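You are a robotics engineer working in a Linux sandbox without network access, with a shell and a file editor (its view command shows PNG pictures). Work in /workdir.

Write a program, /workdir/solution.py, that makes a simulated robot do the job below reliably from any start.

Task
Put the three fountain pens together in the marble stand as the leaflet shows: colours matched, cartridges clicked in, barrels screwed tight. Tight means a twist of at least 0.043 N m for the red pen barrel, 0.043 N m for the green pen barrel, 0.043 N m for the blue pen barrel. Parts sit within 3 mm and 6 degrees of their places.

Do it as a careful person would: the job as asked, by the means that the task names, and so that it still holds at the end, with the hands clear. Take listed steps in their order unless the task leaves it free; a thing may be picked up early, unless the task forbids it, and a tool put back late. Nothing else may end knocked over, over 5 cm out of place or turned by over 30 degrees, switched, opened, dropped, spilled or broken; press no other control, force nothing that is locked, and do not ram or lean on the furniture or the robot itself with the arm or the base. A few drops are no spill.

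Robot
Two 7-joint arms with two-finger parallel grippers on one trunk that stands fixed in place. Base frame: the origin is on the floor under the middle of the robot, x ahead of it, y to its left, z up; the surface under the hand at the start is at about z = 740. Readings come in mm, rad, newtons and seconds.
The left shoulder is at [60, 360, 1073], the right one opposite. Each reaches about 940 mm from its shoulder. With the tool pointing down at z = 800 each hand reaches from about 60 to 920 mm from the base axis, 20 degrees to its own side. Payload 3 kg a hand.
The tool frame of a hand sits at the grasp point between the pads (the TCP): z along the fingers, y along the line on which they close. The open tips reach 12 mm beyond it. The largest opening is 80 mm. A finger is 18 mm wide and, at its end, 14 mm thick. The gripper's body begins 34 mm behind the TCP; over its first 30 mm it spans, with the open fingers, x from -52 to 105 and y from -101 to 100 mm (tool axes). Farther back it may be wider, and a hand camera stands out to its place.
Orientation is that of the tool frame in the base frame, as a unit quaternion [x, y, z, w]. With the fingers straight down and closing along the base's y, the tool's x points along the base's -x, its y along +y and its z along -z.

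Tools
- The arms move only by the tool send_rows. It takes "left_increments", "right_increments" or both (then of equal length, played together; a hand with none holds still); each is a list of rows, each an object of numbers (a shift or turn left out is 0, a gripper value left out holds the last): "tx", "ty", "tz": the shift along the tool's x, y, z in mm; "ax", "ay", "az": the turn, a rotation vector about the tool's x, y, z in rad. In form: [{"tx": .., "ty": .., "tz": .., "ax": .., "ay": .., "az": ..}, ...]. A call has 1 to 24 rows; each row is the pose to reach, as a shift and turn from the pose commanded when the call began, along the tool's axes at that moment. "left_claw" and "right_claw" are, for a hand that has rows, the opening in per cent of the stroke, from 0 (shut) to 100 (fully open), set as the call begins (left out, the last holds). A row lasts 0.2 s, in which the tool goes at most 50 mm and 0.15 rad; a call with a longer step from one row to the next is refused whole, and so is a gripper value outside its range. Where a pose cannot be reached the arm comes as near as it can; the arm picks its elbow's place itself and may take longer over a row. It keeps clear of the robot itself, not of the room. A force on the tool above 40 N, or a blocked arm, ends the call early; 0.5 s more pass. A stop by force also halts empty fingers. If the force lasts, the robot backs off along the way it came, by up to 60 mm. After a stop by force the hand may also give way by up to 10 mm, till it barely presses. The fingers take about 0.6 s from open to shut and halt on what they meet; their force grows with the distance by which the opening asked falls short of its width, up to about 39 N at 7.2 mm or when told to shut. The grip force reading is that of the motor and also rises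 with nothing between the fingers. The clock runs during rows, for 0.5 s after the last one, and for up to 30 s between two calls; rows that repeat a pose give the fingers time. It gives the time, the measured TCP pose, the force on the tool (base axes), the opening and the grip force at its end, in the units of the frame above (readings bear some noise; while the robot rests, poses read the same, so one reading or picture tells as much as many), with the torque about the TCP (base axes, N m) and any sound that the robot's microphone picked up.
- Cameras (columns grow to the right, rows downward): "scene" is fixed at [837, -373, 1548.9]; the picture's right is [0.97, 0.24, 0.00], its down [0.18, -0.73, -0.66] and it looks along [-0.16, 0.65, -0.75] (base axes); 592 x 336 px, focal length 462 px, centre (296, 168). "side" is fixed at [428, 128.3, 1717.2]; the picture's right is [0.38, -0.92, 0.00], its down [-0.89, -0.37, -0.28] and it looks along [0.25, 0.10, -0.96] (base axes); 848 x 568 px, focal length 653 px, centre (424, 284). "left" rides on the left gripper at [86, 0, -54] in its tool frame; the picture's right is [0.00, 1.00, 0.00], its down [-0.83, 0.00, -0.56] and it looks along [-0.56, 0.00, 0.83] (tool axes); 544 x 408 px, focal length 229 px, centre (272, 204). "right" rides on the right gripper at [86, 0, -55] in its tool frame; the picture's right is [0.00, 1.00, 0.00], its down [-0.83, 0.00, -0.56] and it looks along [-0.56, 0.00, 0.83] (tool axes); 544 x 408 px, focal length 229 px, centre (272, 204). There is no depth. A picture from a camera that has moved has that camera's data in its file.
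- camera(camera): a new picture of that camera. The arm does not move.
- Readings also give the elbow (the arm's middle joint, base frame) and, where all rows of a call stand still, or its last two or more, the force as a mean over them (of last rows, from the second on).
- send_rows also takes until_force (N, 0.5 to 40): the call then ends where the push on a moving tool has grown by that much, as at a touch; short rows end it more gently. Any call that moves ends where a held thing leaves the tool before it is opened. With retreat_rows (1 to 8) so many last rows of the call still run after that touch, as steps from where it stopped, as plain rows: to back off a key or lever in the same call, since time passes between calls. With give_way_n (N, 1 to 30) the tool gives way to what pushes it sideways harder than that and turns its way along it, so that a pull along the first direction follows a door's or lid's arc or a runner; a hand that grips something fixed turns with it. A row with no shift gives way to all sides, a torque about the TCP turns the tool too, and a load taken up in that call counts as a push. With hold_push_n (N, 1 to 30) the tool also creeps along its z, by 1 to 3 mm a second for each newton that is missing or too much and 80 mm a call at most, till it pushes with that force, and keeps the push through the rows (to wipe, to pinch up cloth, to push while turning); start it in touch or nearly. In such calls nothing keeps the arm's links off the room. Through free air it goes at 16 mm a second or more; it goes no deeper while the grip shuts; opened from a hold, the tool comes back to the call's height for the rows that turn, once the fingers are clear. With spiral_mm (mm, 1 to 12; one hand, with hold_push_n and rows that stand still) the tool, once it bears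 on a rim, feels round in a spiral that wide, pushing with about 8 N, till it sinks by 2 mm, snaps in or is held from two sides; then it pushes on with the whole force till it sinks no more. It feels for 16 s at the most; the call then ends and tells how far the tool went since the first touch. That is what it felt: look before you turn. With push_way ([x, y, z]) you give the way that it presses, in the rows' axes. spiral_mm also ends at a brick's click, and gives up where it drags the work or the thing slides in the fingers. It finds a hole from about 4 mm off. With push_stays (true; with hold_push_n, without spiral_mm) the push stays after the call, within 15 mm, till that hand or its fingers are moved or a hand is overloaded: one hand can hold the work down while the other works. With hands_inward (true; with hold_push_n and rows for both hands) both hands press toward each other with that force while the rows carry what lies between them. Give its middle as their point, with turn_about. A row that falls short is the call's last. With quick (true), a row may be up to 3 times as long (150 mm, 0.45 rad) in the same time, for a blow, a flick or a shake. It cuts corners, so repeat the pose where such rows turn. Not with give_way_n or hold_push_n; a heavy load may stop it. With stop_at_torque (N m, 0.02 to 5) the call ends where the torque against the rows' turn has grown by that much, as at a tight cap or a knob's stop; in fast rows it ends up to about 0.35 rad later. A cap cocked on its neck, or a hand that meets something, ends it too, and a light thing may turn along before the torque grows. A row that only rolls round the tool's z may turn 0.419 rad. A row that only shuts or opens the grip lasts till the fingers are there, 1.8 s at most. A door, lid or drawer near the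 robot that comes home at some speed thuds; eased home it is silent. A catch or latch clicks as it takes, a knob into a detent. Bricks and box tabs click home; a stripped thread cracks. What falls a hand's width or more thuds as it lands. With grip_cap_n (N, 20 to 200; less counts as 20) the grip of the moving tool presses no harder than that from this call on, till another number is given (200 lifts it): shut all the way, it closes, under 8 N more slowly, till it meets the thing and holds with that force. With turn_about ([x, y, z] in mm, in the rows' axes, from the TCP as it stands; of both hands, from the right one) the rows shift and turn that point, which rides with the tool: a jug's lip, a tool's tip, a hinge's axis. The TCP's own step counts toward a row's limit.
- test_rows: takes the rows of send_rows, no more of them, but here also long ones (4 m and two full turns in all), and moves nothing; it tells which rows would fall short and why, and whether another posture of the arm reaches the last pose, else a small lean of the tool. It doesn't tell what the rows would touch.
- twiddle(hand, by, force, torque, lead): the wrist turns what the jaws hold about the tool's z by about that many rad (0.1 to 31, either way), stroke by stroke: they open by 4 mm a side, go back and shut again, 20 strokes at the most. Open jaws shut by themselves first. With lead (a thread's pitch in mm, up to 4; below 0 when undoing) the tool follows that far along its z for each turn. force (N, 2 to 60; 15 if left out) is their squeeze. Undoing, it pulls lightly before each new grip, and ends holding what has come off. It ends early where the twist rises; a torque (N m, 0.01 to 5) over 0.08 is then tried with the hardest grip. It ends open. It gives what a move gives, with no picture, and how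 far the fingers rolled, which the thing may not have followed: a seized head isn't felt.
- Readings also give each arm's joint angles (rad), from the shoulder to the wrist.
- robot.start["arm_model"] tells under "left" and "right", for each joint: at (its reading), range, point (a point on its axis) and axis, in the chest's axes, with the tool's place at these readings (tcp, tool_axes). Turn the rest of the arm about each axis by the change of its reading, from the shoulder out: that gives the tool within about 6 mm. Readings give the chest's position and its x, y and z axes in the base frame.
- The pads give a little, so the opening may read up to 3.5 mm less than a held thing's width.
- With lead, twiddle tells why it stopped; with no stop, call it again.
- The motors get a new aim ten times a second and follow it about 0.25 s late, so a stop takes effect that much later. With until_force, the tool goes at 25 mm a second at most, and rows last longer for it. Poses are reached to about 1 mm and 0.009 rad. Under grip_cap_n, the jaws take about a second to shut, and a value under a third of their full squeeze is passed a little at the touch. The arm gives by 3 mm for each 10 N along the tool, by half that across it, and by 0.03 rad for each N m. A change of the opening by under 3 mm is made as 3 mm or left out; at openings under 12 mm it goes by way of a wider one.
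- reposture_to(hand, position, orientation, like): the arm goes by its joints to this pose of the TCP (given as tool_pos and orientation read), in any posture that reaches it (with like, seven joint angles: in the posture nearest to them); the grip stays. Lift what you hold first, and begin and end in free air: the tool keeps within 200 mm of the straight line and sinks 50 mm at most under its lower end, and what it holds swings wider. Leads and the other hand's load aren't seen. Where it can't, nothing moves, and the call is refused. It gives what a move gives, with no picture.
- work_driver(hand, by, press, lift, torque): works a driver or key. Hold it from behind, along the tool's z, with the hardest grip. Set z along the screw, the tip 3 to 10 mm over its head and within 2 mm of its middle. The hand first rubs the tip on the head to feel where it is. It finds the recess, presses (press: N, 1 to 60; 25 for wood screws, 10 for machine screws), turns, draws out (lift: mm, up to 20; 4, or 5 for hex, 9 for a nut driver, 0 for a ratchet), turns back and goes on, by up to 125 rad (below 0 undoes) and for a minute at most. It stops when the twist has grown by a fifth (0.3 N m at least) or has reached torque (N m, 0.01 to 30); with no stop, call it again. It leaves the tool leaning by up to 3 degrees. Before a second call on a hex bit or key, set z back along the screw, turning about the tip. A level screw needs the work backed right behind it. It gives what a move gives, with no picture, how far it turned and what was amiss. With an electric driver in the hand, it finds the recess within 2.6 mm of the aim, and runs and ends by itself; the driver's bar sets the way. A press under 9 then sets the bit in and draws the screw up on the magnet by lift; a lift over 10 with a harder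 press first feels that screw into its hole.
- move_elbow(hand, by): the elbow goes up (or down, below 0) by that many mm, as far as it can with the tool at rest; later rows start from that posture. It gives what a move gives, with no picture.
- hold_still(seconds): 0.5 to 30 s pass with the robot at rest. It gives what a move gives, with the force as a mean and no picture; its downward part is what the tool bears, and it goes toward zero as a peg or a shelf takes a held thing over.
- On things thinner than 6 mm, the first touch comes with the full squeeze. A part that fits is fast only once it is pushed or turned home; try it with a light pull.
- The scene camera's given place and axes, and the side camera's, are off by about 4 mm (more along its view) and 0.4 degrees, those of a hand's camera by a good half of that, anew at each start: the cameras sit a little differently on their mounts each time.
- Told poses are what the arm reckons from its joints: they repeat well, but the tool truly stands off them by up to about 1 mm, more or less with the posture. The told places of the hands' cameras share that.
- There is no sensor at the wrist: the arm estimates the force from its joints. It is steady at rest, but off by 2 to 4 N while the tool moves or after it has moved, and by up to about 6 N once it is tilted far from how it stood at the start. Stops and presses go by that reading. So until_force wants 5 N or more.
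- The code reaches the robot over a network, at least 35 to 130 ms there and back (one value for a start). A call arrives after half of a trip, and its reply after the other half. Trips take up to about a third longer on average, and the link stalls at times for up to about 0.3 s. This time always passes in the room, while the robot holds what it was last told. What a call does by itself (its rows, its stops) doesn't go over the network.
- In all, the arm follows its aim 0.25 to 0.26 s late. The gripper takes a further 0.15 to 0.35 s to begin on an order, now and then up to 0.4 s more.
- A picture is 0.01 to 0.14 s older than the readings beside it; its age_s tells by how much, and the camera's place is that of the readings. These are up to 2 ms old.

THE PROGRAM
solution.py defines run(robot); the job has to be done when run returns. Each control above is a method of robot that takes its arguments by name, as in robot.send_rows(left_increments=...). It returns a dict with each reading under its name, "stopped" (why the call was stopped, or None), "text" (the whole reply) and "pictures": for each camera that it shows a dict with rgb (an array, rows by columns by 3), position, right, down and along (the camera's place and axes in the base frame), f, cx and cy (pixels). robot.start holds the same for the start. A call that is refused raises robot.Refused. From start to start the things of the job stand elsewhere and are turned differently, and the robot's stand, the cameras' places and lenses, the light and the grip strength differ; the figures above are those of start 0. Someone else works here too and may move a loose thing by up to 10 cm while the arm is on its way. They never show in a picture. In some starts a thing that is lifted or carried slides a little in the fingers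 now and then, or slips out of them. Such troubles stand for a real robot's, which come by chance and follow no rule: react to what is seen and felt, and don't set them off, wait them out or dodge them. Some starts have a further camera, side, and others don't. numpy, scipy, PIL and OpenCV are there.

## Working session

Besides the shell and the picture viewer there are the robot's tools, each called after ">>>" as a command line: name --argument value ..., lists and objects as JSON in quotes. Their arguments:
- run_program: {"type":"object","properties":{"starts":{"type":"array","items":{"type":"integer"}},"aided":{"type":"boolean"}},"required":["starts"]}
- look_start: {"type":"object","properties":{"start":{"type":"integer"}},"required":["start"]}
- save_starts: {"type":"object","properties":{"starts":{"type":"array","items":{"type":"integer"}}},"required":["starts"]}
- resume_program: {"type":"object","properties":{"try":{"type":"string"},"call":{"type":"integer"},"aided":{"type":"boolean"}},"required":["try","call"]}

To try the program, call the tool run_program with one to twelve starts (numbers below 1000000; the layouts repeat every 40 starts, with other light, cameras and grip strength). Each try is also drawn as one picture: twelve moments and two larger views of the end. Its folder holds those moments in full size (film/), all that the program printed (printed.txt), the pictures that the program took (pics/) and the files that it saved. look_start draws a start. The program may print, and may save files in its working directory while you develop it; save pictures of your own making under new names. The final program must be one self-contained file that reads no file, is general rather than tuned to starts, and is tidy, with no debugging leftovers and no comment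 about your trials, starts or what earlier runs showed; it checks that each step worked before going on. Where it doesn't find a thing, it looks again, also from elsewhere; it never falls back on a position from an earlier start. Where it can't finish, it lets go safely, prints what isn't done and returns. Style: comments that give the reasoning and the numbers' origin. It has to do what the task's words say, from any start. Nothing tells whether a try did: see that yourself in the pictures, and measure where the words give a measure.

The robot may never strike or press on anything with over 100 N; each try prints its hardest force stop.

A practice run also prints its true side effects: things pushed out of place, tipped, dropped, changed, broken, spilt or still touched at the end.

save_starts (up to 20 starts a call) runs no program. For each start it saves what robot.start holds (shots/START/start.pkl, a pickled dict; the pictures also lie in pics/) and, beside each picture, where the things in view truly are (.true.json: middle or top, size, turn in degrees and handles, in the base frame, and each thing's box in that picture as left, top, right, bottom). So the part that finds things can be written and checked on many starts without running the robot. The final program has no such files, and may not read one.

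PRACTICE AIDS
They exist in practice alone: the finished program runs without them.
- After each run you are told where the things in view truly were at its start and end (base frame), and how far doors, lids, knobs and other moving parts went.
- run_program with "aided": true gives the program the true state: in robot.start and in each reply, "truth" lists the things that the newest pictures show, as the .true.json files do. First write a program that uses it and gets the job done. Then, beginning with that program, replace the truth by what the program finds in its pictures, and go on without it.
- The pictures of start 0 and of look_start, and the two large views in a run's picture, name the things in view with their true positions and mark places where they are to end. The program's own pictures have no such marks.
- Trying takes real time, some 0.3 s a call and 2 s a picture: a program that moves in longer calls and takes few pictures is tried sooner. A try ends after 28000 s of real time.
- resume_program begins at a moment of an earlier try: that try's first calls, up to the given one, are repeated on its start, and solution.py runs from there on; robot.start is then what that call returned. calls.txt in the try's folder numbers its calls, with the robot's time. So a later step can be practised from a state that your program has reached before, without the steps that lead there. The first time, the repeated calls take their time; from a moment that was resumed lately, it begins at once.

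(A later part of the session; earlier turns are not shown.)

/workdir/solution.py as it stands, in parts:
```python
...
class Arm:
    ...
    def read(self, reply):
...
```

>>> run_program --starts '[3025,3026,3027,3028,3029,3030,3031,3032,3033,3034,3036,3049]'

```text
start 3025: the program ran to its end; ended at 988 s after 537 calls; force stops 0; side effects: none; picture: runs/042_start3025/film.png
truly, at the start (base frame, mm): marble pen stand middle [780.0, 234.0, 771.0], turned 128.0 degrees; red nib section middle [736.0, 404.0, 761.0], turned -73.0 degrees; green nib section middle [707.0, 500.0, 761.0], turned -73.0 degrees; blue nib section middle [722.0, 452.0, 761.0], turned -73.0 degrees; red ink cartridge middle [572.0, 100.0, 775.0], turned 175.0 degrees; red pen barrel middle [617.0, 45.0, 805.0], turned 175.0 degrees; green ink cartridge middle [568.0, 50.0, 775.0], turned 175.0 degrees; green pen barrel middle [627.0, 145.0, 805.0], turned 175.0 degrees; blue ink cartridge middle [577.0, 150.0, 775.0], turned 175.0 degrees; blue pen barrel middle [622.0, 95.0, 805.0], turned 175.0 degrees; shop door lever middle [389.0, 622.0, 1021.0], turned to -0.0 degrees (shut 0.0, open 40.0); peg block middle [597.0, 98.0, 759.0], turned -95.0 degrees; dispenser cheek middle [670.0, -175.0, 766.0], turned -97.0 degrees; dispenser cheek middle [705.0, -115.0, 766.0], turned -83.0 degrees; pen rest middle [730.0, 455.0, 749.0], turned -73.0 degrees; spindle knob middle [670.0, -270.0, 756.0], turned 180.0 degrees
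truly, at the end (base frame, mm): marble pen stand middle [780.0, 234.0, 771.0], turned 128.0 degrees; red nib section middle [822.0, 181.0, 797.0], turned 121.0 degrees; green nib section middle [780.0, 235.0, 797.0], turned 115.0 degrees; blue nib section middle [738.0, 288.0, 797.0], turned 106.0 degrees; red ink cartridge middle [822.0, 181.0, 846.0], turned 20.0 degrees; red pen barrel middle [822.0, 181.0, 860.0], turned -3.0 degrees; green ink cartridge middle [780.0, 235.0, 846.0], turned 28.0 degrees; green pen barrel middle [780.0, 235.0, 860.0], turned -10.0 degrees; blue ink cartridge middle [738.0, 288.0, 846.0], turned 13.0 degrees; blue pen barrel middle [738.0, 288.0, 860.0], turned 20.0 degrees; shop door lever middle [389.0, 622.0, 1021.0], turned to -0.0 degrees (shut 0.0, open 40.0); tape spindle middle [670.0, -370.0, 809.0], turned 180.0 degrees; peg block middle [597.0, 97.0, 759.0], turned -95.0 degrees; dispenser cheek middle [670.0, -175.0, 766.0], turned -97.0 degrees; spindle knob middle [670.0, -270.0, 756.0], turned 180.0 degrees
truly, parts that move: shop door lever turns from 0 (shut) to 40 (open) degrees: -0 at the start, -0 to -0 on the way, -0 at the end
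988 all three pens are put together
end t=988 calls=537 pics=84 real=1646 cpu=55

start 3026: the program ran to its end; ended at 976 s after 522 calls; force stops 0; side effects: none; picture: runs/042_start3026/film.png
truly, at the start (base frame, mm): marble pen stand middle [777.0, 324.0, 771.0], turned -102.0 degrees; red nib section middle [611.0, 298.0, 761.0], turned -106.0 degrees; green nib section middle [639.0, 394.0, 761.0], turned -106.0 degrees; blue nib section middle [625.0, 346.0, 761.0], turned -106.0 degrees; red ink cartridge middle [594.0, 150.0, 775.0], turned 161.0 degrees; red pen barrel middle [625.0, 86.0, 805.0], turned 161.0 degrees; green ink cartridge middle [577.0, 103.0, 775.0], turned 161.0 degrees; green pen barrel middle [658.0, 181.0, 805.0], turned 161.0 degrees; blue ink cartridge middle [611.0, 197.0, 775.0], turned 161.0 degrees; blue pen barrel middle [641.0, 134.0, 805.0], turned 161.0 degrees; shop door lever middle [389.0, 672.0, 1021.0], turned to -0.0 degrees (shut 0.0, open 40.0); dispenser cheek middle [670.0, -125.0, 766.0], turned -97.0 degrees; dispenser cheek middle [705.0, -65.0, 766.0], turned -83.0 degrees; peg block middle [618.0, 142.0, 759.0], turned -109.0 degrees; spindle knob middle [670.0, -220.0, 756.0], turned 180.0 degrees; pen rest middle [633.0, 343.0, 749.0], turned -106.0 degrees
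truly, at the end (base frame, mm): marble pen stand middle [777.0, 324.0, 771.0], turned -102.0 degrees; red nib section middle [791.0, 390.0, 797.0], turned 149.0 degrees; green nib section middle [776.0, 324.0, 797.0], turned 141.0 degrees; blue nib section middle [762.0, 258.0, 797.0], turned 108.0 degrees; red ink cartridge middle [791.0, 390.0, 846.0], turned 57.0 degrees; red pen barrel middle [791.0, 390.0, 860.0], turned 118.0 degrees; green ink cartridge middle [776.0, 324.0, 846.0], turned 14.0 degrees; green pen barrel middle [776.0, 324.0, 860.0], turned 5.0 degrees; blue ink cartridge middle [762.0, 258.0, 846.0], turned 68.0 degrees; blue pen barrel middle [762.0, 258.0, 860.0], turned 5.0 degrees; shop door lever middle [389.0, 672.0, 1021.0], turned to -0.0 degrees (shut 0.0, open 40.0); pen rest middle [633.0, 342.0, 749.0], turned -107.0 degrees; tape spindle middle [670.0, -320.0, 809.0], turned 180.0 degrees; peg block middle [618.0, 142.0, 759.0], turned -110.0 degrees; spindle knob middle [670.0, -220.0, 756.0], turned 180.0 degrees; dispenser cheek middle [670.0, -125.0, 766.0], turned -97.0 degrees
truly, parts that move: shop door lever turns from 0 (shut) to 40 (open) degrees: -0 at the start, -0 to -0 on the way, -0 at the end; shop door turns from 0 (shut) to 100 (open) degrees: 0 at the start, 0 to 0 on the way, 0 at the end
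976 all three pens are put together
end t=976 calls=522 pics=84 real=1556 cpu=56

start 3027: the program ran to its end; ended at 1008 s after 550 calls; force stops 0; side effects: none; picture: runs/042_start3027/film.png
truly, at the start (base frame, mm): marble pen stand middle [794.0, 165.0, 771.0], turned -81.0 degrees; red nib section middle [657.0, 147.0, 761.0], turned -87.0 degrees; green nib section middle [651.0, 247.0, 761.0], turned -87.0 degrees; blue nib section middle [654.0, 197.0, 761.0], turned -87.0 degrees; red ink cartridge middle [591.0, -40.0, 775.0], turned 178.0 degrees; red pen barrel middle [639.0, -92.0, 805.0], turned 178.0 degrees; green ink cartridge middle [590.0, -90.0, 775.0], turned 178.0 degrees; green pen barrel middle [643.0, 8.0, 805.0], turned 178.0 degrees; blue ink cartridge middle [593.0, 10.0, 775.0], turned 178.0 degrees; blue pen barrel middle [641.0, -42.0, 805.0], turned 178.0 degrees; dispenser cheek middle [670.0, -225.0, 766.0], turned -97.0 degrees; peg block middle [616.0, -41.0, 759.0], turned -92.0 degrees; dispenser cheek middle [705.0, -165.0, 766.0], turned -83.0 degrees; spindle knob middle [670.0, -320.0, 756.0], turned 180.0 degrees; shop door lever middle [389.0, 572.0, 1021.0], turned to -0.0 degrees (shut 0.0, open 40.0); pen rest middle [663.0, 197.0, 749.0], turned -87.0 degrees
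truly, at the end (base frame, mm): marble pen stand middle [794.0, 164.0, 771.0], turned -81.0 degrees; red nib section middle [784.0, 232.0, 797.0], turned 162.0 degrees; green nib section middle [794.0, 164.0, 797.0], turned 176.0 degrees; blue nib section middle [805.0, 97.0, 797.0], turned 130.0 degrees; red ink cartridge middle [784.0, 232.0, 846.0], turned 42.0 degrees; red pen barrel middle [784.0, 232.0, 860.0], turned 124.0 degrees; green ink cartridge middle [794.0, 164.0, 846.0], turned -4.0 degrees; green pen barrel middle [794.0, 164.0, 860.0], turned 35.0 degrees; blue ink cartridge middle [805.0, 97.0, 846.0], turned 81.0 degrees; blue pen barrel middle [805.0, 97.0, 860.0], turned 141.0 degrees; shop door lever middle [389.0, 572.0, 1021.0], turned to -0.0 degrees (shut 0.0, open 40.0); pen rest middle [662.0, 199.0, 749.0], turned -87.0 degrees; dispenser cheek middle [670.0, -225.0, 766.0], turned -97.0 degrees; spindle knob middle [670.0, -320.0, 756.0], turned 180.0 degrees; tape spindle middle [670.0, -420.0, 809.0], turned 180.0 degrees; peg block middle [616.0, -41.0, 759.0], turned -92.0 degrees
truly, parts that move: shop door lever turns from 0 (shut) to 40 (open) degrees: -0 at the start, -0 to -0 on the way, -0 at the end
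1008 all three pens are put together
end t=1008 calls=550 pics=87 real=1636 cpu=55

start 3028: the program ran to its end; ended at 1001 s after 534 calls; force stops 0; side effects: none; picture: runs/042_start3028/film.png
truly, at the start (base frame, mm): marble pen stand middle [778.0, 187.0, 771.0], turned 44.0 degrees; red nib section middle [597.0, 163.0, 761.0], turned -88.0 degrees; green nib section middle [594.0, 263.0, 761.0], turned -88.0 degrees; blue nib section middle [595.0, 213.0, 761.0], turned -88.0 degrees; red ink cartridge middle [603.0, 3.0, 775.0], turned 158.0 degrees; red pen barrel middle [630.0, -62.0, 805.0], turned 158.0 degrees; green ink cartridge middle [584.0, -43.0, 775.0], turned 158.0 degrees; green pen barrel middle [668.0, 30.0, 805.0], turned 158.0 degrees; blue ink cartridge middle [622.0, 49.0, 775.0], turned 158.0 degrees; blue pen barrel middle [649.0, -16.0, 805.0], turned 158.0 degrees; dispenser cheek middle [670.0, -225.0, 766.0], turned -97.0 degrees; shop door lever middle [389.0, 572.0, 1021.0], turned to -0.0 degrees (shut 0.0, open 40.0); dispenser cheek middle [705.0, -165.0, 766.0], turned -83.0 degrees; spindle knob middle [670.0, -320.0, 756.0], turned 180.0 degrees; tape rail middle [800.0, -200.0, 752.0], turned -95.0 degrees; tape spindle middle [670.0, -420.0, 809.0], turned 180.0 degrees
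truly, at the end (base frame, mm): marble pen stand middle [778.0, 187.0, 771.0], turned 44.0 degrees; red nib section middle [728.0, 140.0, 797.0], turned 145.0 degrees; green nib section middle [778.0, 187.0, 797.0], turned 125.0 degrees; blue nib section middle [827.0, 234.0, 797.0], turned 144.0 degrees; red ink cartridge middle [728.0, 140.0, 846.0], turned 66.0 degrees; red pen barrel middle [728.0, 140.0, 860.0], turned 16.0 degrees; green ink cartridge middle [778.0, 187.0, 846.0], turned -2.0 degrees; green pen barrel middle [778.0, 187.0, 860.0], turned 16.0 degrees; blue ink cartridge middle [827.0, 234.0, 846.0], turned 96.0 degrees; blue pen barrel middle [827.0, 234.0, 860.0], turned 3.0 degrees; shop door lever middle [389.0, 572.0, 1021.0], turned to -0.0 degrees (shut 0.0, open 40.0); tape spindle middle [670.0, -420.0, 809.0], turned 180.0 degrees; pen rest middle [604.0, 213.0, 749.0], turned -88.0 degrees; spindle knob middle [670.0, -320.0, 756.0], turned 180.0 degrees; dispenser cheek middle [670.0, -225.0, 766.0], turned -97.0 degrees; dispenser cheek middle [705.0, -165.0, 766.0], turned -83.0 degrees
truly, parts that move: shop door lever turns from 0 (shut) to 40 (open) degrees: -0 at the start, -0 to -0 on the way, -0 at the end
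1001 all three pens are put together
end t=1001 calls=534 pics=84 real=1669 cpu=55

start 3029: the program ran to its end; ended at 960 s after 533 calls; force stops 0; side effects: none; picture: runs/042_start3029/film.png
truly, at the start (base frame, mm): marble pen stand middle [743.0, 187.0, 771.0], turned -92.0 degrees; red nib section middle [579.0, 281.0, 761.0], turned -99.0 degrees; green nib section middle [596.0, 380.0, 761.0], turned -99.0 degrees; blue nib section middle [588.0, 330.0, 761.0], turned -99.0 degrees; red ink cartridge middle [621.0, -51.0, 775.0], turned -144.0 degrees; red pen barrel middle [691.0, -62.0, 805.0], turned -144.0 degrees; green ink cartridge middle [650.0, -91.0, 775.0], turned -144.0 degrees; green pen barrel middle [632.0, 19.0, 805.0], turned -144.0 degrees; blue ink cartridge middle [592.0, -10.0, 775.0], turned -144.0 degrees; blue pen barrel middle [662.0, -21.0, 805.0], turned -144.0 degrees; dispenser cheek middle [670.0, -225.0, 766.0], turned -97.0 degrees; pen rest middle [597.0, 329.0, 749.0], turned -99.0 degrees; dispenser cheek middle [705.0, -165.0, 766.0], turned -83.0 degrees; spindle knob middle [670.0, -320.0, 756.0], turned 180.0 degrees; tape spindle middle [670.0, -420.0, 809.0], turned 180.0 degrees; tape rail middle [800.0, -200.0, 752.0], turned -95.0 degrees
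truly, at the end (base frame, mm): marble pen stand middle [743.0, 187.0, 771.0], turned -92.0 degrees; red nib section middle [744.0, 255.0, 797.0], turned 138.0 degrees; green nib section middle [742.0, 187.0, 797.0], turned 94.0 degrees; blue nib section middle [740.0, 119.0, 797.0], turned 128.0 degrees; red ink cartridge middle [744.0, 255.0, 846.0], turned 66.0 degrees; red pen barrel middle [744.0, 255.0, 860.0], turned 77.0 degrees; green ink cartridge middle [742.0, 187.0, 846.0], turned 7.0 degrees; green pen barrel middle [742.0, 187.0, 860.0], turned 57.0 degrees; blue ink cartridge middle [740.0, 119.0, 846.0], turned 79.0 degrees; blue pen barrel middle [740.0, 119.0, 860.0], turned -73.0 degrees; shop door lever middle [389.0, 572.0, 1021.0], turned to -0.0 degrees (shut 0.0, open 40.0); pen rest middle [596.0, 327.0, 749.0], turned -100.0 degrees; tape spindle middle [670.0, -420.0, 809.0], turned 180.0 degrees; spindle knob middle [670.0, -320.0, 756.0], turned 180.0 degrees; dispenser cheek middle [670.0, -225.0, 766.0], turned -97.0 degrees; dispenser cheek middle [705.0, -165.0, 766.0], turned -83.0 degrees
truly, parts that move: shop door lever turns from 0 (shut) to 40 (open) degrees: -0 at the start, -0 to -0 on the way, -0 at the end
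960 all three pens are put together
end t=960 calls=533 pics=87 real=1531 cpu=55

start 3030: the program ran to its end; ended at 1127 s after 582 calls; force stops 0; side effects: none; picture: runs/042_start3030/film.png
truly, at the start (base frame, mm): marble pen stand middle [791.0, 16.0, 771.0], turned 85.0 degrees; red nib section middle [662.0, 219.0, 761.0], turned -105.0 degrees; green nib section middle [688.0, 315.0, 761.0], turned -105.0 degrees; blue nib section middle [675.0, 267.0, 761.0], turned -105.0 degrees; red ink cartridge middle [614.0, 38.0, 775.0], turned 146.0 degrees; red pen barrel middle [628.0, -31.0, 805.0], turned 146.0 degrees; green ink cartridge middle [586.0, -3.0, 775.0], turned 146.0 degrees; green pen barrel middle [683.0, 52.0, 805.0], turned 146.0 degrees; blue ink cartridge middle [642.0, 80.0, 775.0], turned 146.0 degrees; blue pen barrel middle [656.0, 11.0, 805.0], turned 146.0 degrees; pen rest middle [684.0, 265.0, 749.0], turned -105.0 degrees; shop door lever middle [389.0, 572.0, 1021.0], turned to -0.0 degrees (shut 0.0, open 40.0); peg block middle [635.0, 24.0, 759.0], turned -124.0 degrees; dispenser cheek middle [670.0, -225.0, 766.0], turned -97.0 degrees; dispenser cheek middle [705.0, -165.0, 766.0], turned -83.0 degrees; spindle knob middle [670.0, -320.0, 756.0], turned -180.0 degrees
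truly, at the end (base frame, mm): marble pen stand middle [791.0, 16.0, 771.0], turned 85.0 degrees; red nib section middle [785.0, -52.0, 797.0], turned 150.0 degrees; green nib section middle [791.0, 15.0, 797.0], turned 80.0 degrees; blue nib section middle [798.0, 83.0, 797.0], turned 93.0 degrees; red ink cartridge middle [785.0, -52.0, 846.0], turned 57.0 degrees; red pen barrel middle [785.0, -52.0, 860.0], turned 29.0 degrees; green ink cartridge middle [791.0, 15.0, 846.0], turned 24.0 degrees; green pen barrel middle [791.0, 15.0, 860.0], turned 103.0 degrees; blue ink cartridge middle [798.0, 83.0, 846.0], turned 78.0 degrees; blue pen barrel middle [798.0, 83.0, 860.0], turned 2.0 degrees; shop door lever middle [389.0, 572.0, 1021.0], turned to -0.0 degrees (shut 0.0, open 40.0); tape spindle middle [670.0, -420.0, 809.0], turned -180.0 degrees; spindle knob middle [670.0, -320.0, 756.0], turned -180.0 degrees; dispenser cheek middle [670.0, -225.0, 766.0], turned -97.0 degrees; pen rest middle [683.0, 263.0, 749.0], turned -106.0 degrees; dispenser cheek middle [705.0, -165.0, 766.0], turned -83.0 degrees
truly, parts that move: shop door lever turns from 0 (shut) to 40 (open) degrees: -0 at the start, -0 to -0 on the way, -0 at the end
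1126 all three pens are put together
end t=1126 calls=582 pics=84 real=1930 cpu=50

start 3031: the program ran to its end; ended at 1002 s after 537 calls; force stops 0; side effects: none; picture: runs/042_start3031/film.png
truly, at the start (base frame, mm): marble pen stand middle [772.0, 227.0, 771.0], turned -59.0 degrees; red nib section middle [571.0, 362.0, 761.0], turned -114.0 degrees; green nib section middle [611.0, 454.0, 761.0], turned -114.0 degrees; blue nib section middle [591.0, 408.0, 761.0], turned -114.0 degrees; red ink cartridge middle [588.0, 119.0, 775.0], turned -165.0 degrees; red pen barrel middle [650.0, 84.0, 805.0], turned -165.0 degrees; green ink cartridge middle [601.0, 71.0, 775.0], turned -165.0 degrees; green pen barrel middle [624.0, 180.0, 805.0], turned -165.0 degrees; blue ink cartridge middle [575.0, 167.0, 775.0], turned -165.0 degrees; blue pen barrel middle [637.0, 132.0, 805.0], turned -165.0 degrees; dispenser cheek middle [705.0, -65.0, 766.0], turned -83.0 degrees; dispenser cheek middle [670.0, -125.0, 766.0], turned -97.0 degrees; shop door lever middle [389.0, 672.0, 1021.0], turned to -0.0 degrees (shut 0.0, open 40.0); tape rail middle [800.0, -100.0, 752.0], turned -95.0 degrees; spindle knob middle [670.0, -220.0, 756.0], turned -180.0 degrees; peg block middle [613.0, 126.0, 759.0], turned -75.0 degrees
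truly, at the end (base frame, mm): marble pen stand middle [772.0, 227.0, 771.0], turned -59.0 degrees; red nib section middle [736.0, 285.0, 797.0], turned 143.0 degrees; green nib section middle [771.0, 227.0, 797.0], turned 113.0 degrees; blue nib section middle [807.0, 169.0, 797.0], turned 135.0 degrees; red ink cartridge middle [736.0, 285.0, 846.0], turned 48.0 degrees; red pen barrel middle [736.0, 285.0, 860.0], turned 78.0 degrees; green ink cartridge middle [771.0, 227.0, 846.0], turned 4.0 degrees; green pen barrel middle [771.0, 227.0, 860.0], turned 49.0 degrees; blue pen barrel middle [807.0, 169.0, 860.0], turned -2.0 degrees; shop door lever middle [389.0, 672.0, 1021.0], turned to -0.0 degrees (shut 0.0, open 40.0); pen rest middle [599.0, 403.0, 749.0], turned -114.0 degrees; tape spindle middle [670.0, -320.0, 809.0], turned -180.0 degrees; peg block middle [613.0, 126.0, 759.0], turned -75.0 degrees; spindle knob middle [670.0, -220.0, 756.0], turned -180.0 degrees; dispenser cheek middle [670.0, -125.0, 766.0], turned -97.0 degrees
truly, parts that move: shop door lever turns from 0 (shut) to 40 (open) degrees: -0 at the start, -0 to -0 on the way, -0 at the end
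1002 all three pens are put together
end t=1002 calls=537 pics=84 real=1630 cpu=49

start 3032: the program ran to its end; ended at 923 s after 527 calls; force stops 0; side effects: none; picture: runs/042_start3032/film.png
truly, at the start (base frame, mm): marble pen stand middle [761.0, 335.0, 771.0], turned -123.0 degrees; red nib section middle [603.0, 213.0, 761.0], turned -82.0 degrees; green nib section middle [590.0, 312.0, 761.0], turned -82.0 degrees; blue nib section middle [597.0, 263.0, 761.0], turned -82.0 degrees; red ink cartridge middle [572.0, 89.0, 775.0], turned 177.0 degrees; red pen barrel middle [619.0, 37.0, 805.0], turned 177.0 degrees; green ink cartridge middle [569.0, 39.0, 775.0], turned 177.0 degrees; green pen barrel middle [624.0, 137.0, 805.0], turned 177.0 degrees; blue ink cartridge middle [574.0, 139.0, 775.0], turned 177.0 degrees; blue pen barrel middle [622.0, 87.0, 805.0], turned 177.0 degrees; shop door lever middle [389.0, 622.0, 1021.0], turned to -0.0 degrees (shut 0.0, open 40.0); pen rest middle [606.0, 264.0, 749.0], turned -82.0 degrees; shop door middle [100.0, 622.0, 999.0], turned to 0.0 degrees (shut 0.0, open 100.0); peg block middle [597.0, 88.0, 759.0], turned -93.0 degrees; dispenser cheek middle [670.0, -175.0, 766.0], turned -97.0 degrees; dispenser cheek middle [705.0, -115.0, 766.0], turned -83.0 degrees
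truly, at the end (base frame, mm): marble pen stand middle [761.0, 335.0, 771.0], turned -123.0 degrees; red nib section middle [798.0, 392.0, 797.0], turned 136.0 degrees; green nib section middle [761.0, 335.0, 797.0], turned 82.0 degrees; blue nib section middle [724.0, 278.0, 797.0], turned 129.0 degrees; red ink cartridge middle [798.0, 392.0, 846.0], turned 44.0 degrees; red pen barrel middle [798.0, 392.0, 860.0], turned 90.0 degrees; green ink cartridge middle [761.0, 335.0, 846.0], turned -12.0 degrees; green pen barrel middle [761.0, 335.0, 860.0], turned -10.0 degrees; blue ink cartridge middle [724.0, 278.0, 846.0], turned 39.0 degrees; blue pen barrel middle [724.0, 278.0, 860.0], turned 80.0 degrees; shop door lever middle [389.0, 622.0, 1021.0], turned to -0.0 degrees (shut 0.0, open 40.0); pen rest middle [606.0, 263.0, 749.0], turned -82.0 degrees; tape spindle middle [670.0, -370.0, 809.0], turned -180.0 degrees; peg block middle [597.0, 88.0, 759.0], turned -93.0 degrees; dispenser cheek middle [670.0, -175.0, 766.0], turned -97.0 degrees; spindle knob middle [670.0, -270.0, 756.0], turned -180.0 degrees
truly, parts that move: shop door lever turns from 0 (shut) to 40 (open) degrees: -0 at the start, -0 to -0 on the way, -0 at the end; shop door turns from 0 (shut) to 100 (open) degrees: 0 at the start, 0 to 0 on the way, 0 at the end
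923 all three pens are put together
end t=923 calls=527 pics=87 real=1489 cpu=48

start 3033: the program ran to its end; ended at 1157 s after 620 calls; force stops 0; side effects: none; picture: runs/042_start3033/film.png
truly, at the start (base frame, mm): marble pen stand middle [777.0, -16.0, 771.0], turned 89.0 degrees; red nib section middle [752.0, 256.0, 761.0], turned -89.0 degrees; green nib section middle [751.0, 356.0, 761.0], turned -89.0 degrees; blue nib section middle [751.0, 306.0, 761.0], turned -89.0 degrees; red ink cartridge middle [605.0, 69.0, 775.0], turned -152.0 degrees; red pen barrel middle [673.0, 49.0, 805.0], turned -152.0 degrees; green ink cartridge middle [629.0, 25.0, 775.0], turned -152.0 degrees; green pen barrel middle [626.0, 137.0, 805.0], turned -152.0 degrees; blue ink cartridge middle [582.0, 114.0, 775.0], turned -152.0 degrees; blue pen barrel middle [649.0, 93.0, 805.0], turned -152.0 degrees; pen rest middle [760.0, 306.0, 749.0], turned -89.0 degrees; dispenser cheek middle [705.0, -165.0, 766.0], turned -83.0 degrees; dispenser cheek middle [670.0, -225.0, 766.0], turned -97.0 degrees; spindle knob middle [670.0, -320.0, 756.0], turned -180.0 degrees; peg block middle [627.0, 81.0, 759.0], turned -62.0 degrees; tape rail middle [800.0, -200.0, 752.0], turned -95.0 degrees
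truly, at the end (base frame, mm): marble pen stand middle [777.0, -16.0, 771.0], turned 89.0 degrees; red nib section middle [776.0, -84.0, 797.0], turned -177.0 degrees; green nib section middle [777.0, -16.0, 797.0], turned -176.0 degrees; blue nib section middle [778.0, 52.0, 797.0], turned -167.0 degrees; red ink cartridge middle [776.0, -84.0, 846.0], turned 86.0 degrees; red pen barrel middle [776.0, -84.0, 860.0], turned 63.0 degrees; green ink cartridge middle [777.0, -16.0, 846.0], turned 119.0 degrees; green pen barrel middle [777.0, -16.0, 860.0], turned 134.0 degrees; blue ink cartridge middle [778.0, 52.0, 846.0], turned 96.0 degrees; blue pen barrel middle [778.0, 52.0, 860.0], turned 103.0 degrees; shop door lever middle [389.0, 572.0, 1021.0], turned to -0.0 degrees (shut 0.0, open 40.0); tape spindle middle [670.0, -420.0, 809.0], turned -180.0 degrees; spindle knob middle [670.0, -320.0, 756.0], turned -180.0 degrees; dispenser cheek middle [670.0, -225.0, 766.0], turned -97.0 degrees; dispenser cheek middle [705.0, -165.0, 766.0], turned -83.0 degrees; peg block middle [627.0, 81.0, 759.0], turned -62.0 degrees
truly, parts that move: shop door lever turns from 0 (shut) to 40 (open) degrees: -0 at the start, -0 to -0 on the way, -0 at the end
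1156 all three pens are put together
end t=1156 calls=620 pics=84 real=2011 cpu=50

start 3034: the program ran to its end; ended at 1036 s after 564 calls; force stops 0; side effects: none; picture: runs/042_start3034/film.png
truly, at the start (base frame, mm): marble pen stand middle [759.0, 0.0, 771.0], turned 88.0 degrees; red nib section middle [593.0, 259.0, 761.0], turned -125.0 degrees; green nib section middle [651.0, 340.0, 761.0], turned -125.0 degrees; blue nib section middle [622.0, 300.0, 761.0], turned -125.0 degrees; red ink cartridge middle [592.0, 90.0, 775.0], turned -165.0 degrees; red pen barrel middle [653.0, 54.0, 805.0], turned -165.0 degrees; green ink cartridge middle [605.0, 42.0, 775.0], turned -165.0 degrees; green pen barrel middle [628.0, 151.0, 805.0], turned -165.0 degrees; blue ink cartridge middle [579.0, 138.0, 775.0], turned -165.0 degrees; blue pen barrel middle [640.0, 103.0, 805.0], turned -165.0 degrees; shop door lever middle [389.0, 572.0, 1021.0], turned to -0.0 degrees (shut 0.0, open 40.0); dispenser cheek middle [705.0, -165.0, 766.0], turned -83.0 degrees; dispenser cheek middle [670.0, -225.0, 766.0], turned -97.0 degrees; pen rest middle [630.0, 294.0, 749.0], turned -125.0 degrees; spindle knob middle [670.0, -320.0, 756.0], turned 180.0 degrees; tape rail middle [800.0, -200.0, 752.0], turned -95.0 degrees
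truly, at the end (base frame, mm): marble pen stand middle [759.0, -1.0, 771.0], turned 88.0 degrees; red nib section middle [757.0, -68.0, 797.0], turned 127.0 degrees; green nib section middle [759.0, 0.0, 797.0], turned 71.0 degrees; blue nib section middle [761.0, 68.0, 797.0], turned 150.0 degrees; red ink cartridge middle [757.0, -68.0, 846.0], turned 37.0 degrees; red pen barrel middle [757.0, -68.0, 860.0], turned 9.0 degrees; green ink cartridge middle [759.0, 0.0, 846.0], turned -12.0 degrees; green pen barrel middle [759.0, 0.0, 860.0], turned -17.0 degrees; blue ink cartridge middle [761.0, 68.0, 846.0], turned 24.0 degrees; blue pen barrel middle [761.0, 68.0, 860.0], turned 49.0 degrees; shop door lever middle [389.0, 572.0, 1021.0], turned to -0.0 degrees (shut 0.0, open 40.0); tape spindle middle [670.0, -420.0, 809.0], turned 180.0 degrees; pen rest middle [629.0, 294.0, 749.0], turned -126.0 degrees; spindle knob middle [670.0, -320.0, 756.0], turned 180.0 degrees; dispenser cheek middle [670.0, -225.0, 766.0], turned -97.0 degrees; peg block middle [616.0, 96.0, 759.0], turned -75.0 degrees
truly, parts that move: shop door lever turns from 0 (shut) to 40 (open) degrees: -0 at the start, -0 to -0 on the way, -0 at the end
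1036 all three pens are put together
end t=1036 calls=564 pics=84 real=1810 cpu=56

start 3036: the program ran to its end; ended at 972 s after 531 calls; force stops 0; side effects: none; picture: runs/042_start3036/film.png
truly, at the start (base frame, mm): marble pen stand middle [777.0, 175.0, 771.0], turned 128.0 degrees; red nib section middle [622.0, 340.0, 761.0], turned -82.0 degrees; green nib section middle [607.0, 439.0, 761.0], turned -82.0 degrees; blue nib section middle [614.0, 390.0, 761.0], turned -82.0 degrees; red ink cartridge middle [593.0, 183.0, 775.0], turned -174.0 degrees; red pen barrel middle [648.0, 138.0, 805.0], turned -174.0 degrees; green ink cartridge middle [598.0, 133.0, 775.0], turned -174.0 degrees; green pen barrel middle [638.0, 237.0, 805.0], turned -174.0 degrees; blue ink cartridge middle [588.0, 232.0, 775.0], turned -174.0 degrees; blue pen barrel middle [643.0, 188.0, 805.0], turned -174.0 degrees; pen rest middle [623.0, 391.0, 749.0], turned -82.0 degrees; dispenser cheek middle [670.0, -125.0, 766.0], turned -97.0 degrees; dispenser cheek middle [705.0, -65.0, 766.0], turned -83.0 degrees; spindle knob middle [670.0, -220.0, 756.0], turned 180.0 degrees; peg block middle [618.0, 185.0, 759.0], turned -84.0 degrees; tape spindle middle [670.0, -320.0, 809.0], turned 180.0 degrees
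truly, at the end (base frame, mm): marble pen stand middle [777.0, 175.0, 771.0], turned 128.0 degrees; red nib section middle [819.0, 122.0, 797.0], turned 155.0 degrees; green nib section middle [777.0, 176.0, 797.0], turned 100.0 degrees; blue nib section middle [735.0, 229.0, 797.0], turned 130.0 degrees; red ink cartridge middle [819.0, 122.0, 846.0], turned 66.0 degrees; red pen barrel middle [819.0, 122.0, 860.0], turned 17.0 degrees; green ink cartridge middle [777.0, 176.0, 846.0], turned 33.0 degrees; green pen barrel middle [777.0, 176.0, 860.0], turned -17.0 degrees; blue ink cartridge middle [735.0, 229.0, 846.0], turned 55.0 degrees; blue pen barrel middle [735.0, 229.0, 860.0], turned 50.0 degrees; shop door lever middle [389.0, 672.0, 1021.0], turned to -0.0 degrees (shut 0.0, open 40.0); peg block middle [618.0, 185.0, 759.0], turned -84.0 degrees; pen rest middle [624.0, 390.0, 749.0], turned -82.0 degrees; tape spindle middle [670.0, -320.0, 809.0], turned 180.0 degrees; spindle knob middle [670.0, -220.0, 756.0], turned 180.0 degrees; dispenser cheek middle [670.0, -125.0, 766.0], turned -97.0 degrees
truly, parts that move: shop door turns from 0 (shut) to 100 (open) degrees: 0 at the start, 0 to 0 on the way, 0 at the end; shop door lever turns from 0 (shut) to 40 (open) degrees: -0 at the start, -0 to -0 on the way, -0 at the end
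972 all three pens are put together
end t=972 calls=531 pics=84 real=1598 cpu=55

start 3049: the program ran to its end; ended at 1144 s after 648 calls; force stops 0; side effects: none; picture: runs/042_start3049/film.png
truly, at the start (base frame, mm): marble pen stand middle [911.0, -183.0, 771.0], turned -178.0 degrees; red nib section middle [695.0, -104.0, 761.0], turned -139.0 degrees; green nib section middle [770.0, -38.0, 761.0], turned -139.0 degrees; blue nib section middle [732.0, -71.0, 761.0], turned -139.0 degrees; red ink cartridge middle [570.0, -259.0, 775.0], turned 135.0 degrees; red pen barrel middle [569.0, -330.0, 805.0], turned 135.0 degrees; green ink cartridge middle [534.0, -294.0, 775.0], turned 135.0 degrees; green pen barrel middle [641.0, -259.0, 805.0], turned 135.0 degrees; blue ink cartridge middle [606.0, -224.0, 775.0], turned 135.0 degrees; blue pen barrel middle [605.0, -295.0, 805.0], turned 135.0 degrees; dispenser cheek middle [523.0, -474.0, 766.0], turned -128.0 degrees; peg block middle [588.0, -277.0, 759.0], turned -135.0 degrees; dispenser cheek middle [456.0, -491.0, 766.0], turned -142.0 degrees; tape rail middle [566.0, -566.0, 752.0], turned -140.0 degrees; shop door lever middle [821.0, 271.0, 1021.0], turned to -0.0 degrees (shut 0.0, open 40.0); spindle knob middle [389.0, -559.0, 756.0], turned 135.0 degrees
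truly, at the end (base frame, mm): marble pen stand middle [795.0, -209.0, 771.0], turned -179.0 degrees; red nib section middle [863.0, -208.0, 797.0], turned 175.0 degrees; green nib section middle [795.0, -210.0, 797.0], turned 108.0 degrees; blue nib section middle [727.0, -211.0, 797.0], turned 109.0 degrees; red ink cartridge middle [863.0, -208.0, 846.0], turned 28.0 degrees; red pen barrel middle [863.0, -208.0, 860.0], turned 138.0 degrees; green ink cartridge middle [795.0, -210.0, 846.0], turned -13.0 degrees; green pen barrel middle [795.0, -210.0, 860.0], turned -178.0 degrees; blue ink cartridge middle [727.0, -211.0, 846.0], turned 42.0 degrees; blue pen barrel middle [727.0, -211.0, 860.0], turned -3.0 degrees; shop door middle [617.0, 475.0, 999.0], turned to 0.0 degrees (shut 0.0, open 100.0); peg block middle [588.0, -277.0, 759.0], turned -135.0 degrees; dispenser cheek middle [523.0, -474.0, 766.0], turned -128.0 degrees; dispenser cheek middle [456.0, -491.0, 766.0], turned -142.0 degrees; spindle knob middle [389.0, -559.0, 756.0], turned 135.0 degrees; shop door lever middle [821.0, 271.0, 1021.0], turned to -0.0 degrees (shut 0.0, open 40.0)
truly, parts that move: shop door lever turns from 0 (shut) to 40 (open) degrees: -0 at the start, -0 to -0 on the way, -0 at the end; shop door turns from 0 (shut) to 100 (open) degrees: 0 at the start, 0 to 0 on the way, 0 at the end
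1144 all three pens are put together
end t=1144 calls=648 pics=112 real=1875 cpu=57
```

```bash
cd /workdir && ls && cat dev/build.sh && cp -r src src_v10 && sh dev/build.sh final && wc -l solution.py && python -c "import ast;ast.parse(open('solution.py').read())" && grep -n "open(\|pickle\|truth\|np.load\|imread" solution.py
```

```text
dev
final.py
final_v4.py
pics
runs
shots
solution.py
src
src_v1
src_v2
src_v3
src_v4
src_v5
src_v6
src_v7
src_v8
src_v9
start0
cd /workdir; cat src/*.py > final.py; if [ "$1" = final ]; then cp final.py solution.py; else cat final.py dev/tail.py $1 > solution.py; fi; python3 -c "import ast;ast.parse(open('/workdir/solution.py').read())"; wc -l final.py
1785 final.py
1785 solution.py
```

```bash
cd /workdir && sed -n 1,330p src/a_head.py src/b_kit.py
```

```text
"""Assembles three fountain pens in their marble stand, in the leaflet's order.

All lengths are mm, angles rad, forces N, in the robot's base frame unless said otherwise.
"""
import collections
import copy
import itertools
import re

import cv2
import numpy as np
from scipy.spatial.transform import Rotation

X, Y, UP = np.eye(3)
DEGREE = np.pi / 180
TABLE = 740.0                       # height of the work surface, from the task


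class Trouble(Exception):
    """A step did not work out; the text says what was seen or felt."""


# ---------------------------------------------------------------------------------------------
# Geometry

def turn(vector):
    return Rotation.from_rotvec(vector).as_matrix()


def turn_of(matrix):
    return Rotation.from_matrix(matrix).as_rotvec()


def norm(v):
    return float(np.linalg.norm(v))


def unit(v):
    return v / np.linalg.norm(v, axis=-1, keepdims=True)


def level(v):
    return v * [1, 1, 0]


def distances(points, place):
    """How far each of the points lies from the place, seen from above."""
    return np.hypot(*(points[:, :2] - place[:2]).T)


def bearing(v):
    return np.arctan2(v[1], v[0])


def frame(z, x):
    """The axes with this z, and with x as near to the given one as can be."""
    z = unit(np.asarray(z, float))
    x = unit(x - z * (z @ x))
    return np.array([x, np.cross(z, x), z]).T


class Pose:
    """A place and three axes (the columns). a @ b is b, given in a's axes, in the outer ones."""

    def __init__(self, place, axes):
        self.place, self.axes = np.array(place, float), np.array(axes, float)

    def __matmul__(self, other):
        return other.put(self.carry(other.place), self.axes @ other.axes)

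    def put(self, place, axes):
        twin = copy.copy(self)
        twin.place, twin.axes = place, axes
        return twin

    def shifted(self, shift):
        return self.put(self.place + shift, self.axes)

    def inverse(self):
        return Pose(-self.place @ self.axes, self.axes.T)

    def carry(self, points):
        return self.place + points @ self.axes.T

    def carry_balls(self, balls):
        """The same for rows of (x, y, z, radius)."""
        balls = np.array(balls, float)
        return np.column_stack([self.carry(balls[:, :3]), balls[:, 3]])

    def local(self, points):
        return (points - self.place) @ self.axes

    @property
    def axis(self):
        return self.axes[:, 2]

    def at(self, along):
        return self.place + along * self.axis


def upright(place, spin=0.0):
    return Pose(place, turn(spin * UP))


class Hull:
    """The convex outline, seen from above, of some places: how far they reach in 24 directions."""
    WAYS = turn(np.outer(np.arange(24) * np.pi / 12, UP)) @ X

    def __init__(self, places):
        reach = np.asarray(places) @ self.WAYS.T
        self.bounds = reach.max(0)
        self.middle = self.bounds @ self.WAYS / 12

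    def excess(self, points):
        return (points @ self.WAYS.T - self.bounds).max(-1)


# ---------------------------------------------------------------------------------------------
# The kit. Every part is round, so it is given by its radius along its axis. The axis runs from
# the nib's end to the barrel's, and 0 is the part's middle.

COLOURS = ('red', 'green', 'blue')              # the sockets' order along the stand's x
KINDS = ('section', 'cartridge', 'barrel')      # the leaflet's order
HALF_LENGTH = {'section': 31.0, 'cartridge': 30.0, 'barrel': 44.0}
RADIUS = {'section': 7.5, 'cartridge': 3.5, 'barrel': 7.5}
# The coloured stretch of each part, as (place on the axis, radius). Only this is looked for:
# gold, black and white change too much with the light and with what lies behind them.
PAINT = {
    'section': [(-10.5, 4.5), (5.0, 5.8), (5.0, 7.3), (16.4, 7.3)],
    'cartridge': [(-22.0, 3.45), (29.3, 3.45), (29.3, 0.0)],
    'barrel': [(-44.0, 7.25), (15.0, 7.25), (31.0, 6.75), (44.2, 5.3)],
    'ring': [(0.0, 16.7), (1.0, 16.7), (8.0, 0.0)],
}
SOCKET_PITCH = 68.0
RING_HEIGHT = TABLE + 22.5          # the coloured rings lie on the marble
RIM_HEIGHT = TABLE + 62.0           # top of the brass sockets
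TRAY_HEIGHT = TABLE + 10.0          # sections lie across two ribs on it
RACK_HEIGHT = TABLE + 21.0          # cartridges stand 16 deep in it, barrels on pegs on it
# Height of each part's middle as it is laid out, and when it has been set into its pen.
LAID_OUT = {'section': TABLE + 21.3, 'cartridge': RACK_HEIGHT + 14.0, 'barrel': RACK_HEIGHT + 44.0}
SEATED = {'section': RIM_HEIGHT - 5.0, 'cartridge': RIM_HEIGHT + 44.0, 'barrel': RIM_HEIGHT + 61.0}
THREAD_TURNS, THREAD_PITCH = 4.0, 0.75          # from resting on the thread to the barrel's stop


def outline(profile, eye, spacing, sunk=False):
    """Points on the edge of a round coloured shape seen from eye, both in the shape's axes, and
    beside each point one a little along the edge and one a little inside the colour."""
    across = max(np.hypot(eye[0], eye[1]), 1e-6)
    if profile[-1][0] == profile[-2][0] and eye[2] - profile[-1][0] < across / 2:
        profile = profile[:-1]      # seen at under 27 degrees, a glossy flat end mirrors the room

    def point(s, r, phi):
        phi = phi + bearing(eye)
        return np.stack(np.broadcast_arrays(r * np.cos(phi), r * np.sin(phi), s), -1)

    # Each band of the surface faces the eye within an angle +-seen around the eye's bearing.
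    bands = list(zip(profile, profile[1:]))
    seen = [np.arccos(np.clip((r0 * (s1 - s0) + (r1 - r0) * (eye[2] - s0))
                              / max(across * (s1 - s0), 1e-9), -1, 1))
            for (s0, r0), (s1, r1) in bands]
    edge, along, inside = [], [], []
    for i, ((s0, r0), (s1, r1)) in enumerate(bands):
        if 0 < seen[i] < np.pi:     # the band's two flanks
            count = max(2, int((s1 - s0) / spacing))
            t = (np.arange(count) + 0.5) / count
            for phi in (seen[i], -seen[i]):
                s, r = s0 + t * (s1 - s0), r0 + t * (r1 - r0)
                edge.append(point(s, r, phi))
                along.append(point(s + 0.01 * (s1 - s0), r + 0.01 * (r1 - r0), phi))
                inside.append(point(s, r, 0.7 * phi))
    for i, (s, r) in enumerate(profile):    # the arcs where a band in sight meets one that isn't
        below, above = ([0.0] + seen)[i], (seen + [0.0])[i]
        low, high = sorted((below, above))
        count = int(r * (high - low) / spacing + 0.5)
        # The colour goes on beyond a step, and beyond a lower end that is seen from below or in a hole.
        step = sum(s == other for other, radius in profile if radius) > 1 or (i == 0 and (sunk or eye[2] < s))
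        if count and not step:
            s_in, r_in = profile[i - 1 if below > above else i + 1]
            for side in (1, -1):
                phi = side * (low + (high - low) * (np.arange(count) + 0.5) / count)
                edge.append(point(s, r, phi))
                along.append(point(s, r, phi + 0.02))
                inside.append(point(s + 0.05 * (s_in - s), r + 0.05 * (r_in - r), phi))
    if not edge:
        return np.zeros((3, 0, 3))
    return np.array([np.concatenate(part) for part in (edge, along, inside)])


class Thing(Pose):
    """A part or the stand: its middle, its axes (z is its own axis) and its coloured shapes."""

    def __init__(self, kind, colour, place, axes, sunk=0.0, pivot=0.0):
        super().__init__(place, axes)
        self.kind, self.colour = kind, colour
        self.sunk = sunk            # so much of its lower end is hidden in a hole
        self.pivot = pivot          # the place on its axis that it would tilt about
        self.fallen = False         # then its height and tilt are not known beforehand
        self.examined = False       # whether it has been looked at from near by

    def __str__(self):
        return f'{self.colour} {self.kind}' if self.colour else self.kind

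    @property
    def name(self):
        return self.kind, self.colour

    @property
    def stands(self):
        return self.axis[2] > 0.9

    def moved(self, step):
        """A copy that is shifted by step[:3] and turned by step[3:], along its own axes."""
        axes = self.axes @ turn(step[3:])
        return self.put(self.carry(step[:3] + self.pivot * UP) - self.pivot * axes[:, 2], axes)

    def shapes(self):
        """(colour, offset, profile) of each coloured shape."""
        if self.kind == 'stand':
            return [(c, X * SOCKET_PITCH * (i - 1), PAINT['ring']) for i, c in enumerate(COLOURS)]
        low = self.sunk - HALF_LENGTH[self.kind]
        profile = PAINT[self.kind]
        first = max(i for i, (s, _) in enumerate(profile) if i == 0 or s <= low)
        start = (max(low, profile[first][0]), profile[first][1])
        return [(self.colour, np.zeros(3), [start] + profile[first + 1:])]

    def outlines(self, eye, spacing):
        """(colour, outline) of each of its shapes. eye and the outlines are in its own axes."""
        return [(colour, outline(profile, eye - offset, spacing, self.sunk > 0) + offset)
                for colour, offset, profile in self.shapes()]

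    def balls(self):
        """Rows of (x, y, z, radius) that fill the thing, for keeping clear of it."""
        if self.kind == 'stand':    # a slab of 200 by 60 with three tubes of 16 across
            local = [(x, y, 0, 0) for x in range(-100, 101, 10) for y in range(-30, 31, 10)]
            local += [(SOCKET_PITCH * i, 0, RIM_HEIGHT - RING_HEIGHT - z, 8)
                      for i in (-1, 0, 1) for z in range(7, 40, 6)]
        else:
            radius = RADIUS[self.kind]
            end = HALF_LENGTH[self.kind] - radius
            local = [(0, 0, s, radius) for s in np.linspace(-end, end, 13)]
            if self.kind == 'section':      # only its step is that thick
                local = [(0, 0, s, radius if 8 < s < 16 else 4.0 + 2.0 * (s > -12)) for s in range(-27, 26, 4)]
        return self.carry_balls(local)


def laid_out(kind, colour, spin=0.0):
    """A part as it lies in the tray or stands in the rack, yet without its place on the table."""
    if kind == 'section':
        return Thing(kind, colour, LAID_OUT[kind] * UP, frame(turn(spin * UP) @ X, UP))
    sunk = max(RACK_HEIGHT - LAID_OUT[kind] + HALF_LENGTH[kind], 0.0)
    return Thing(kind, colour, LAID_OUT[kind] * UP, np.eye(3), sunk)


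def fallen(kind, colour, height, axis):
    """A part that has been let go of, yet without its place on the table."""
    part = Thing(kind, colour, height * UP, frame(axis, UP if axis[2] == 0 else X))
    part.fallen = True
    return part


def seated(stand, kind, colour):
    """A part in its pen. The section is loose in its socket, so the pen tilts about the rim."""
    middle = stand.carry(X * SOCKET_PITCH * (COLOURS.index(colour) - 1)) + (SEATED[kind] - RING_HEIGHT) * UP
    sunk = {'section': 36.0, 'cartridge': 12.0, 'barrel': 0.0}[kind]
    return Thing(kind, colour, middle, np.eye(3), sunk, RIM_HEIGHT - SEATED[kind])
```

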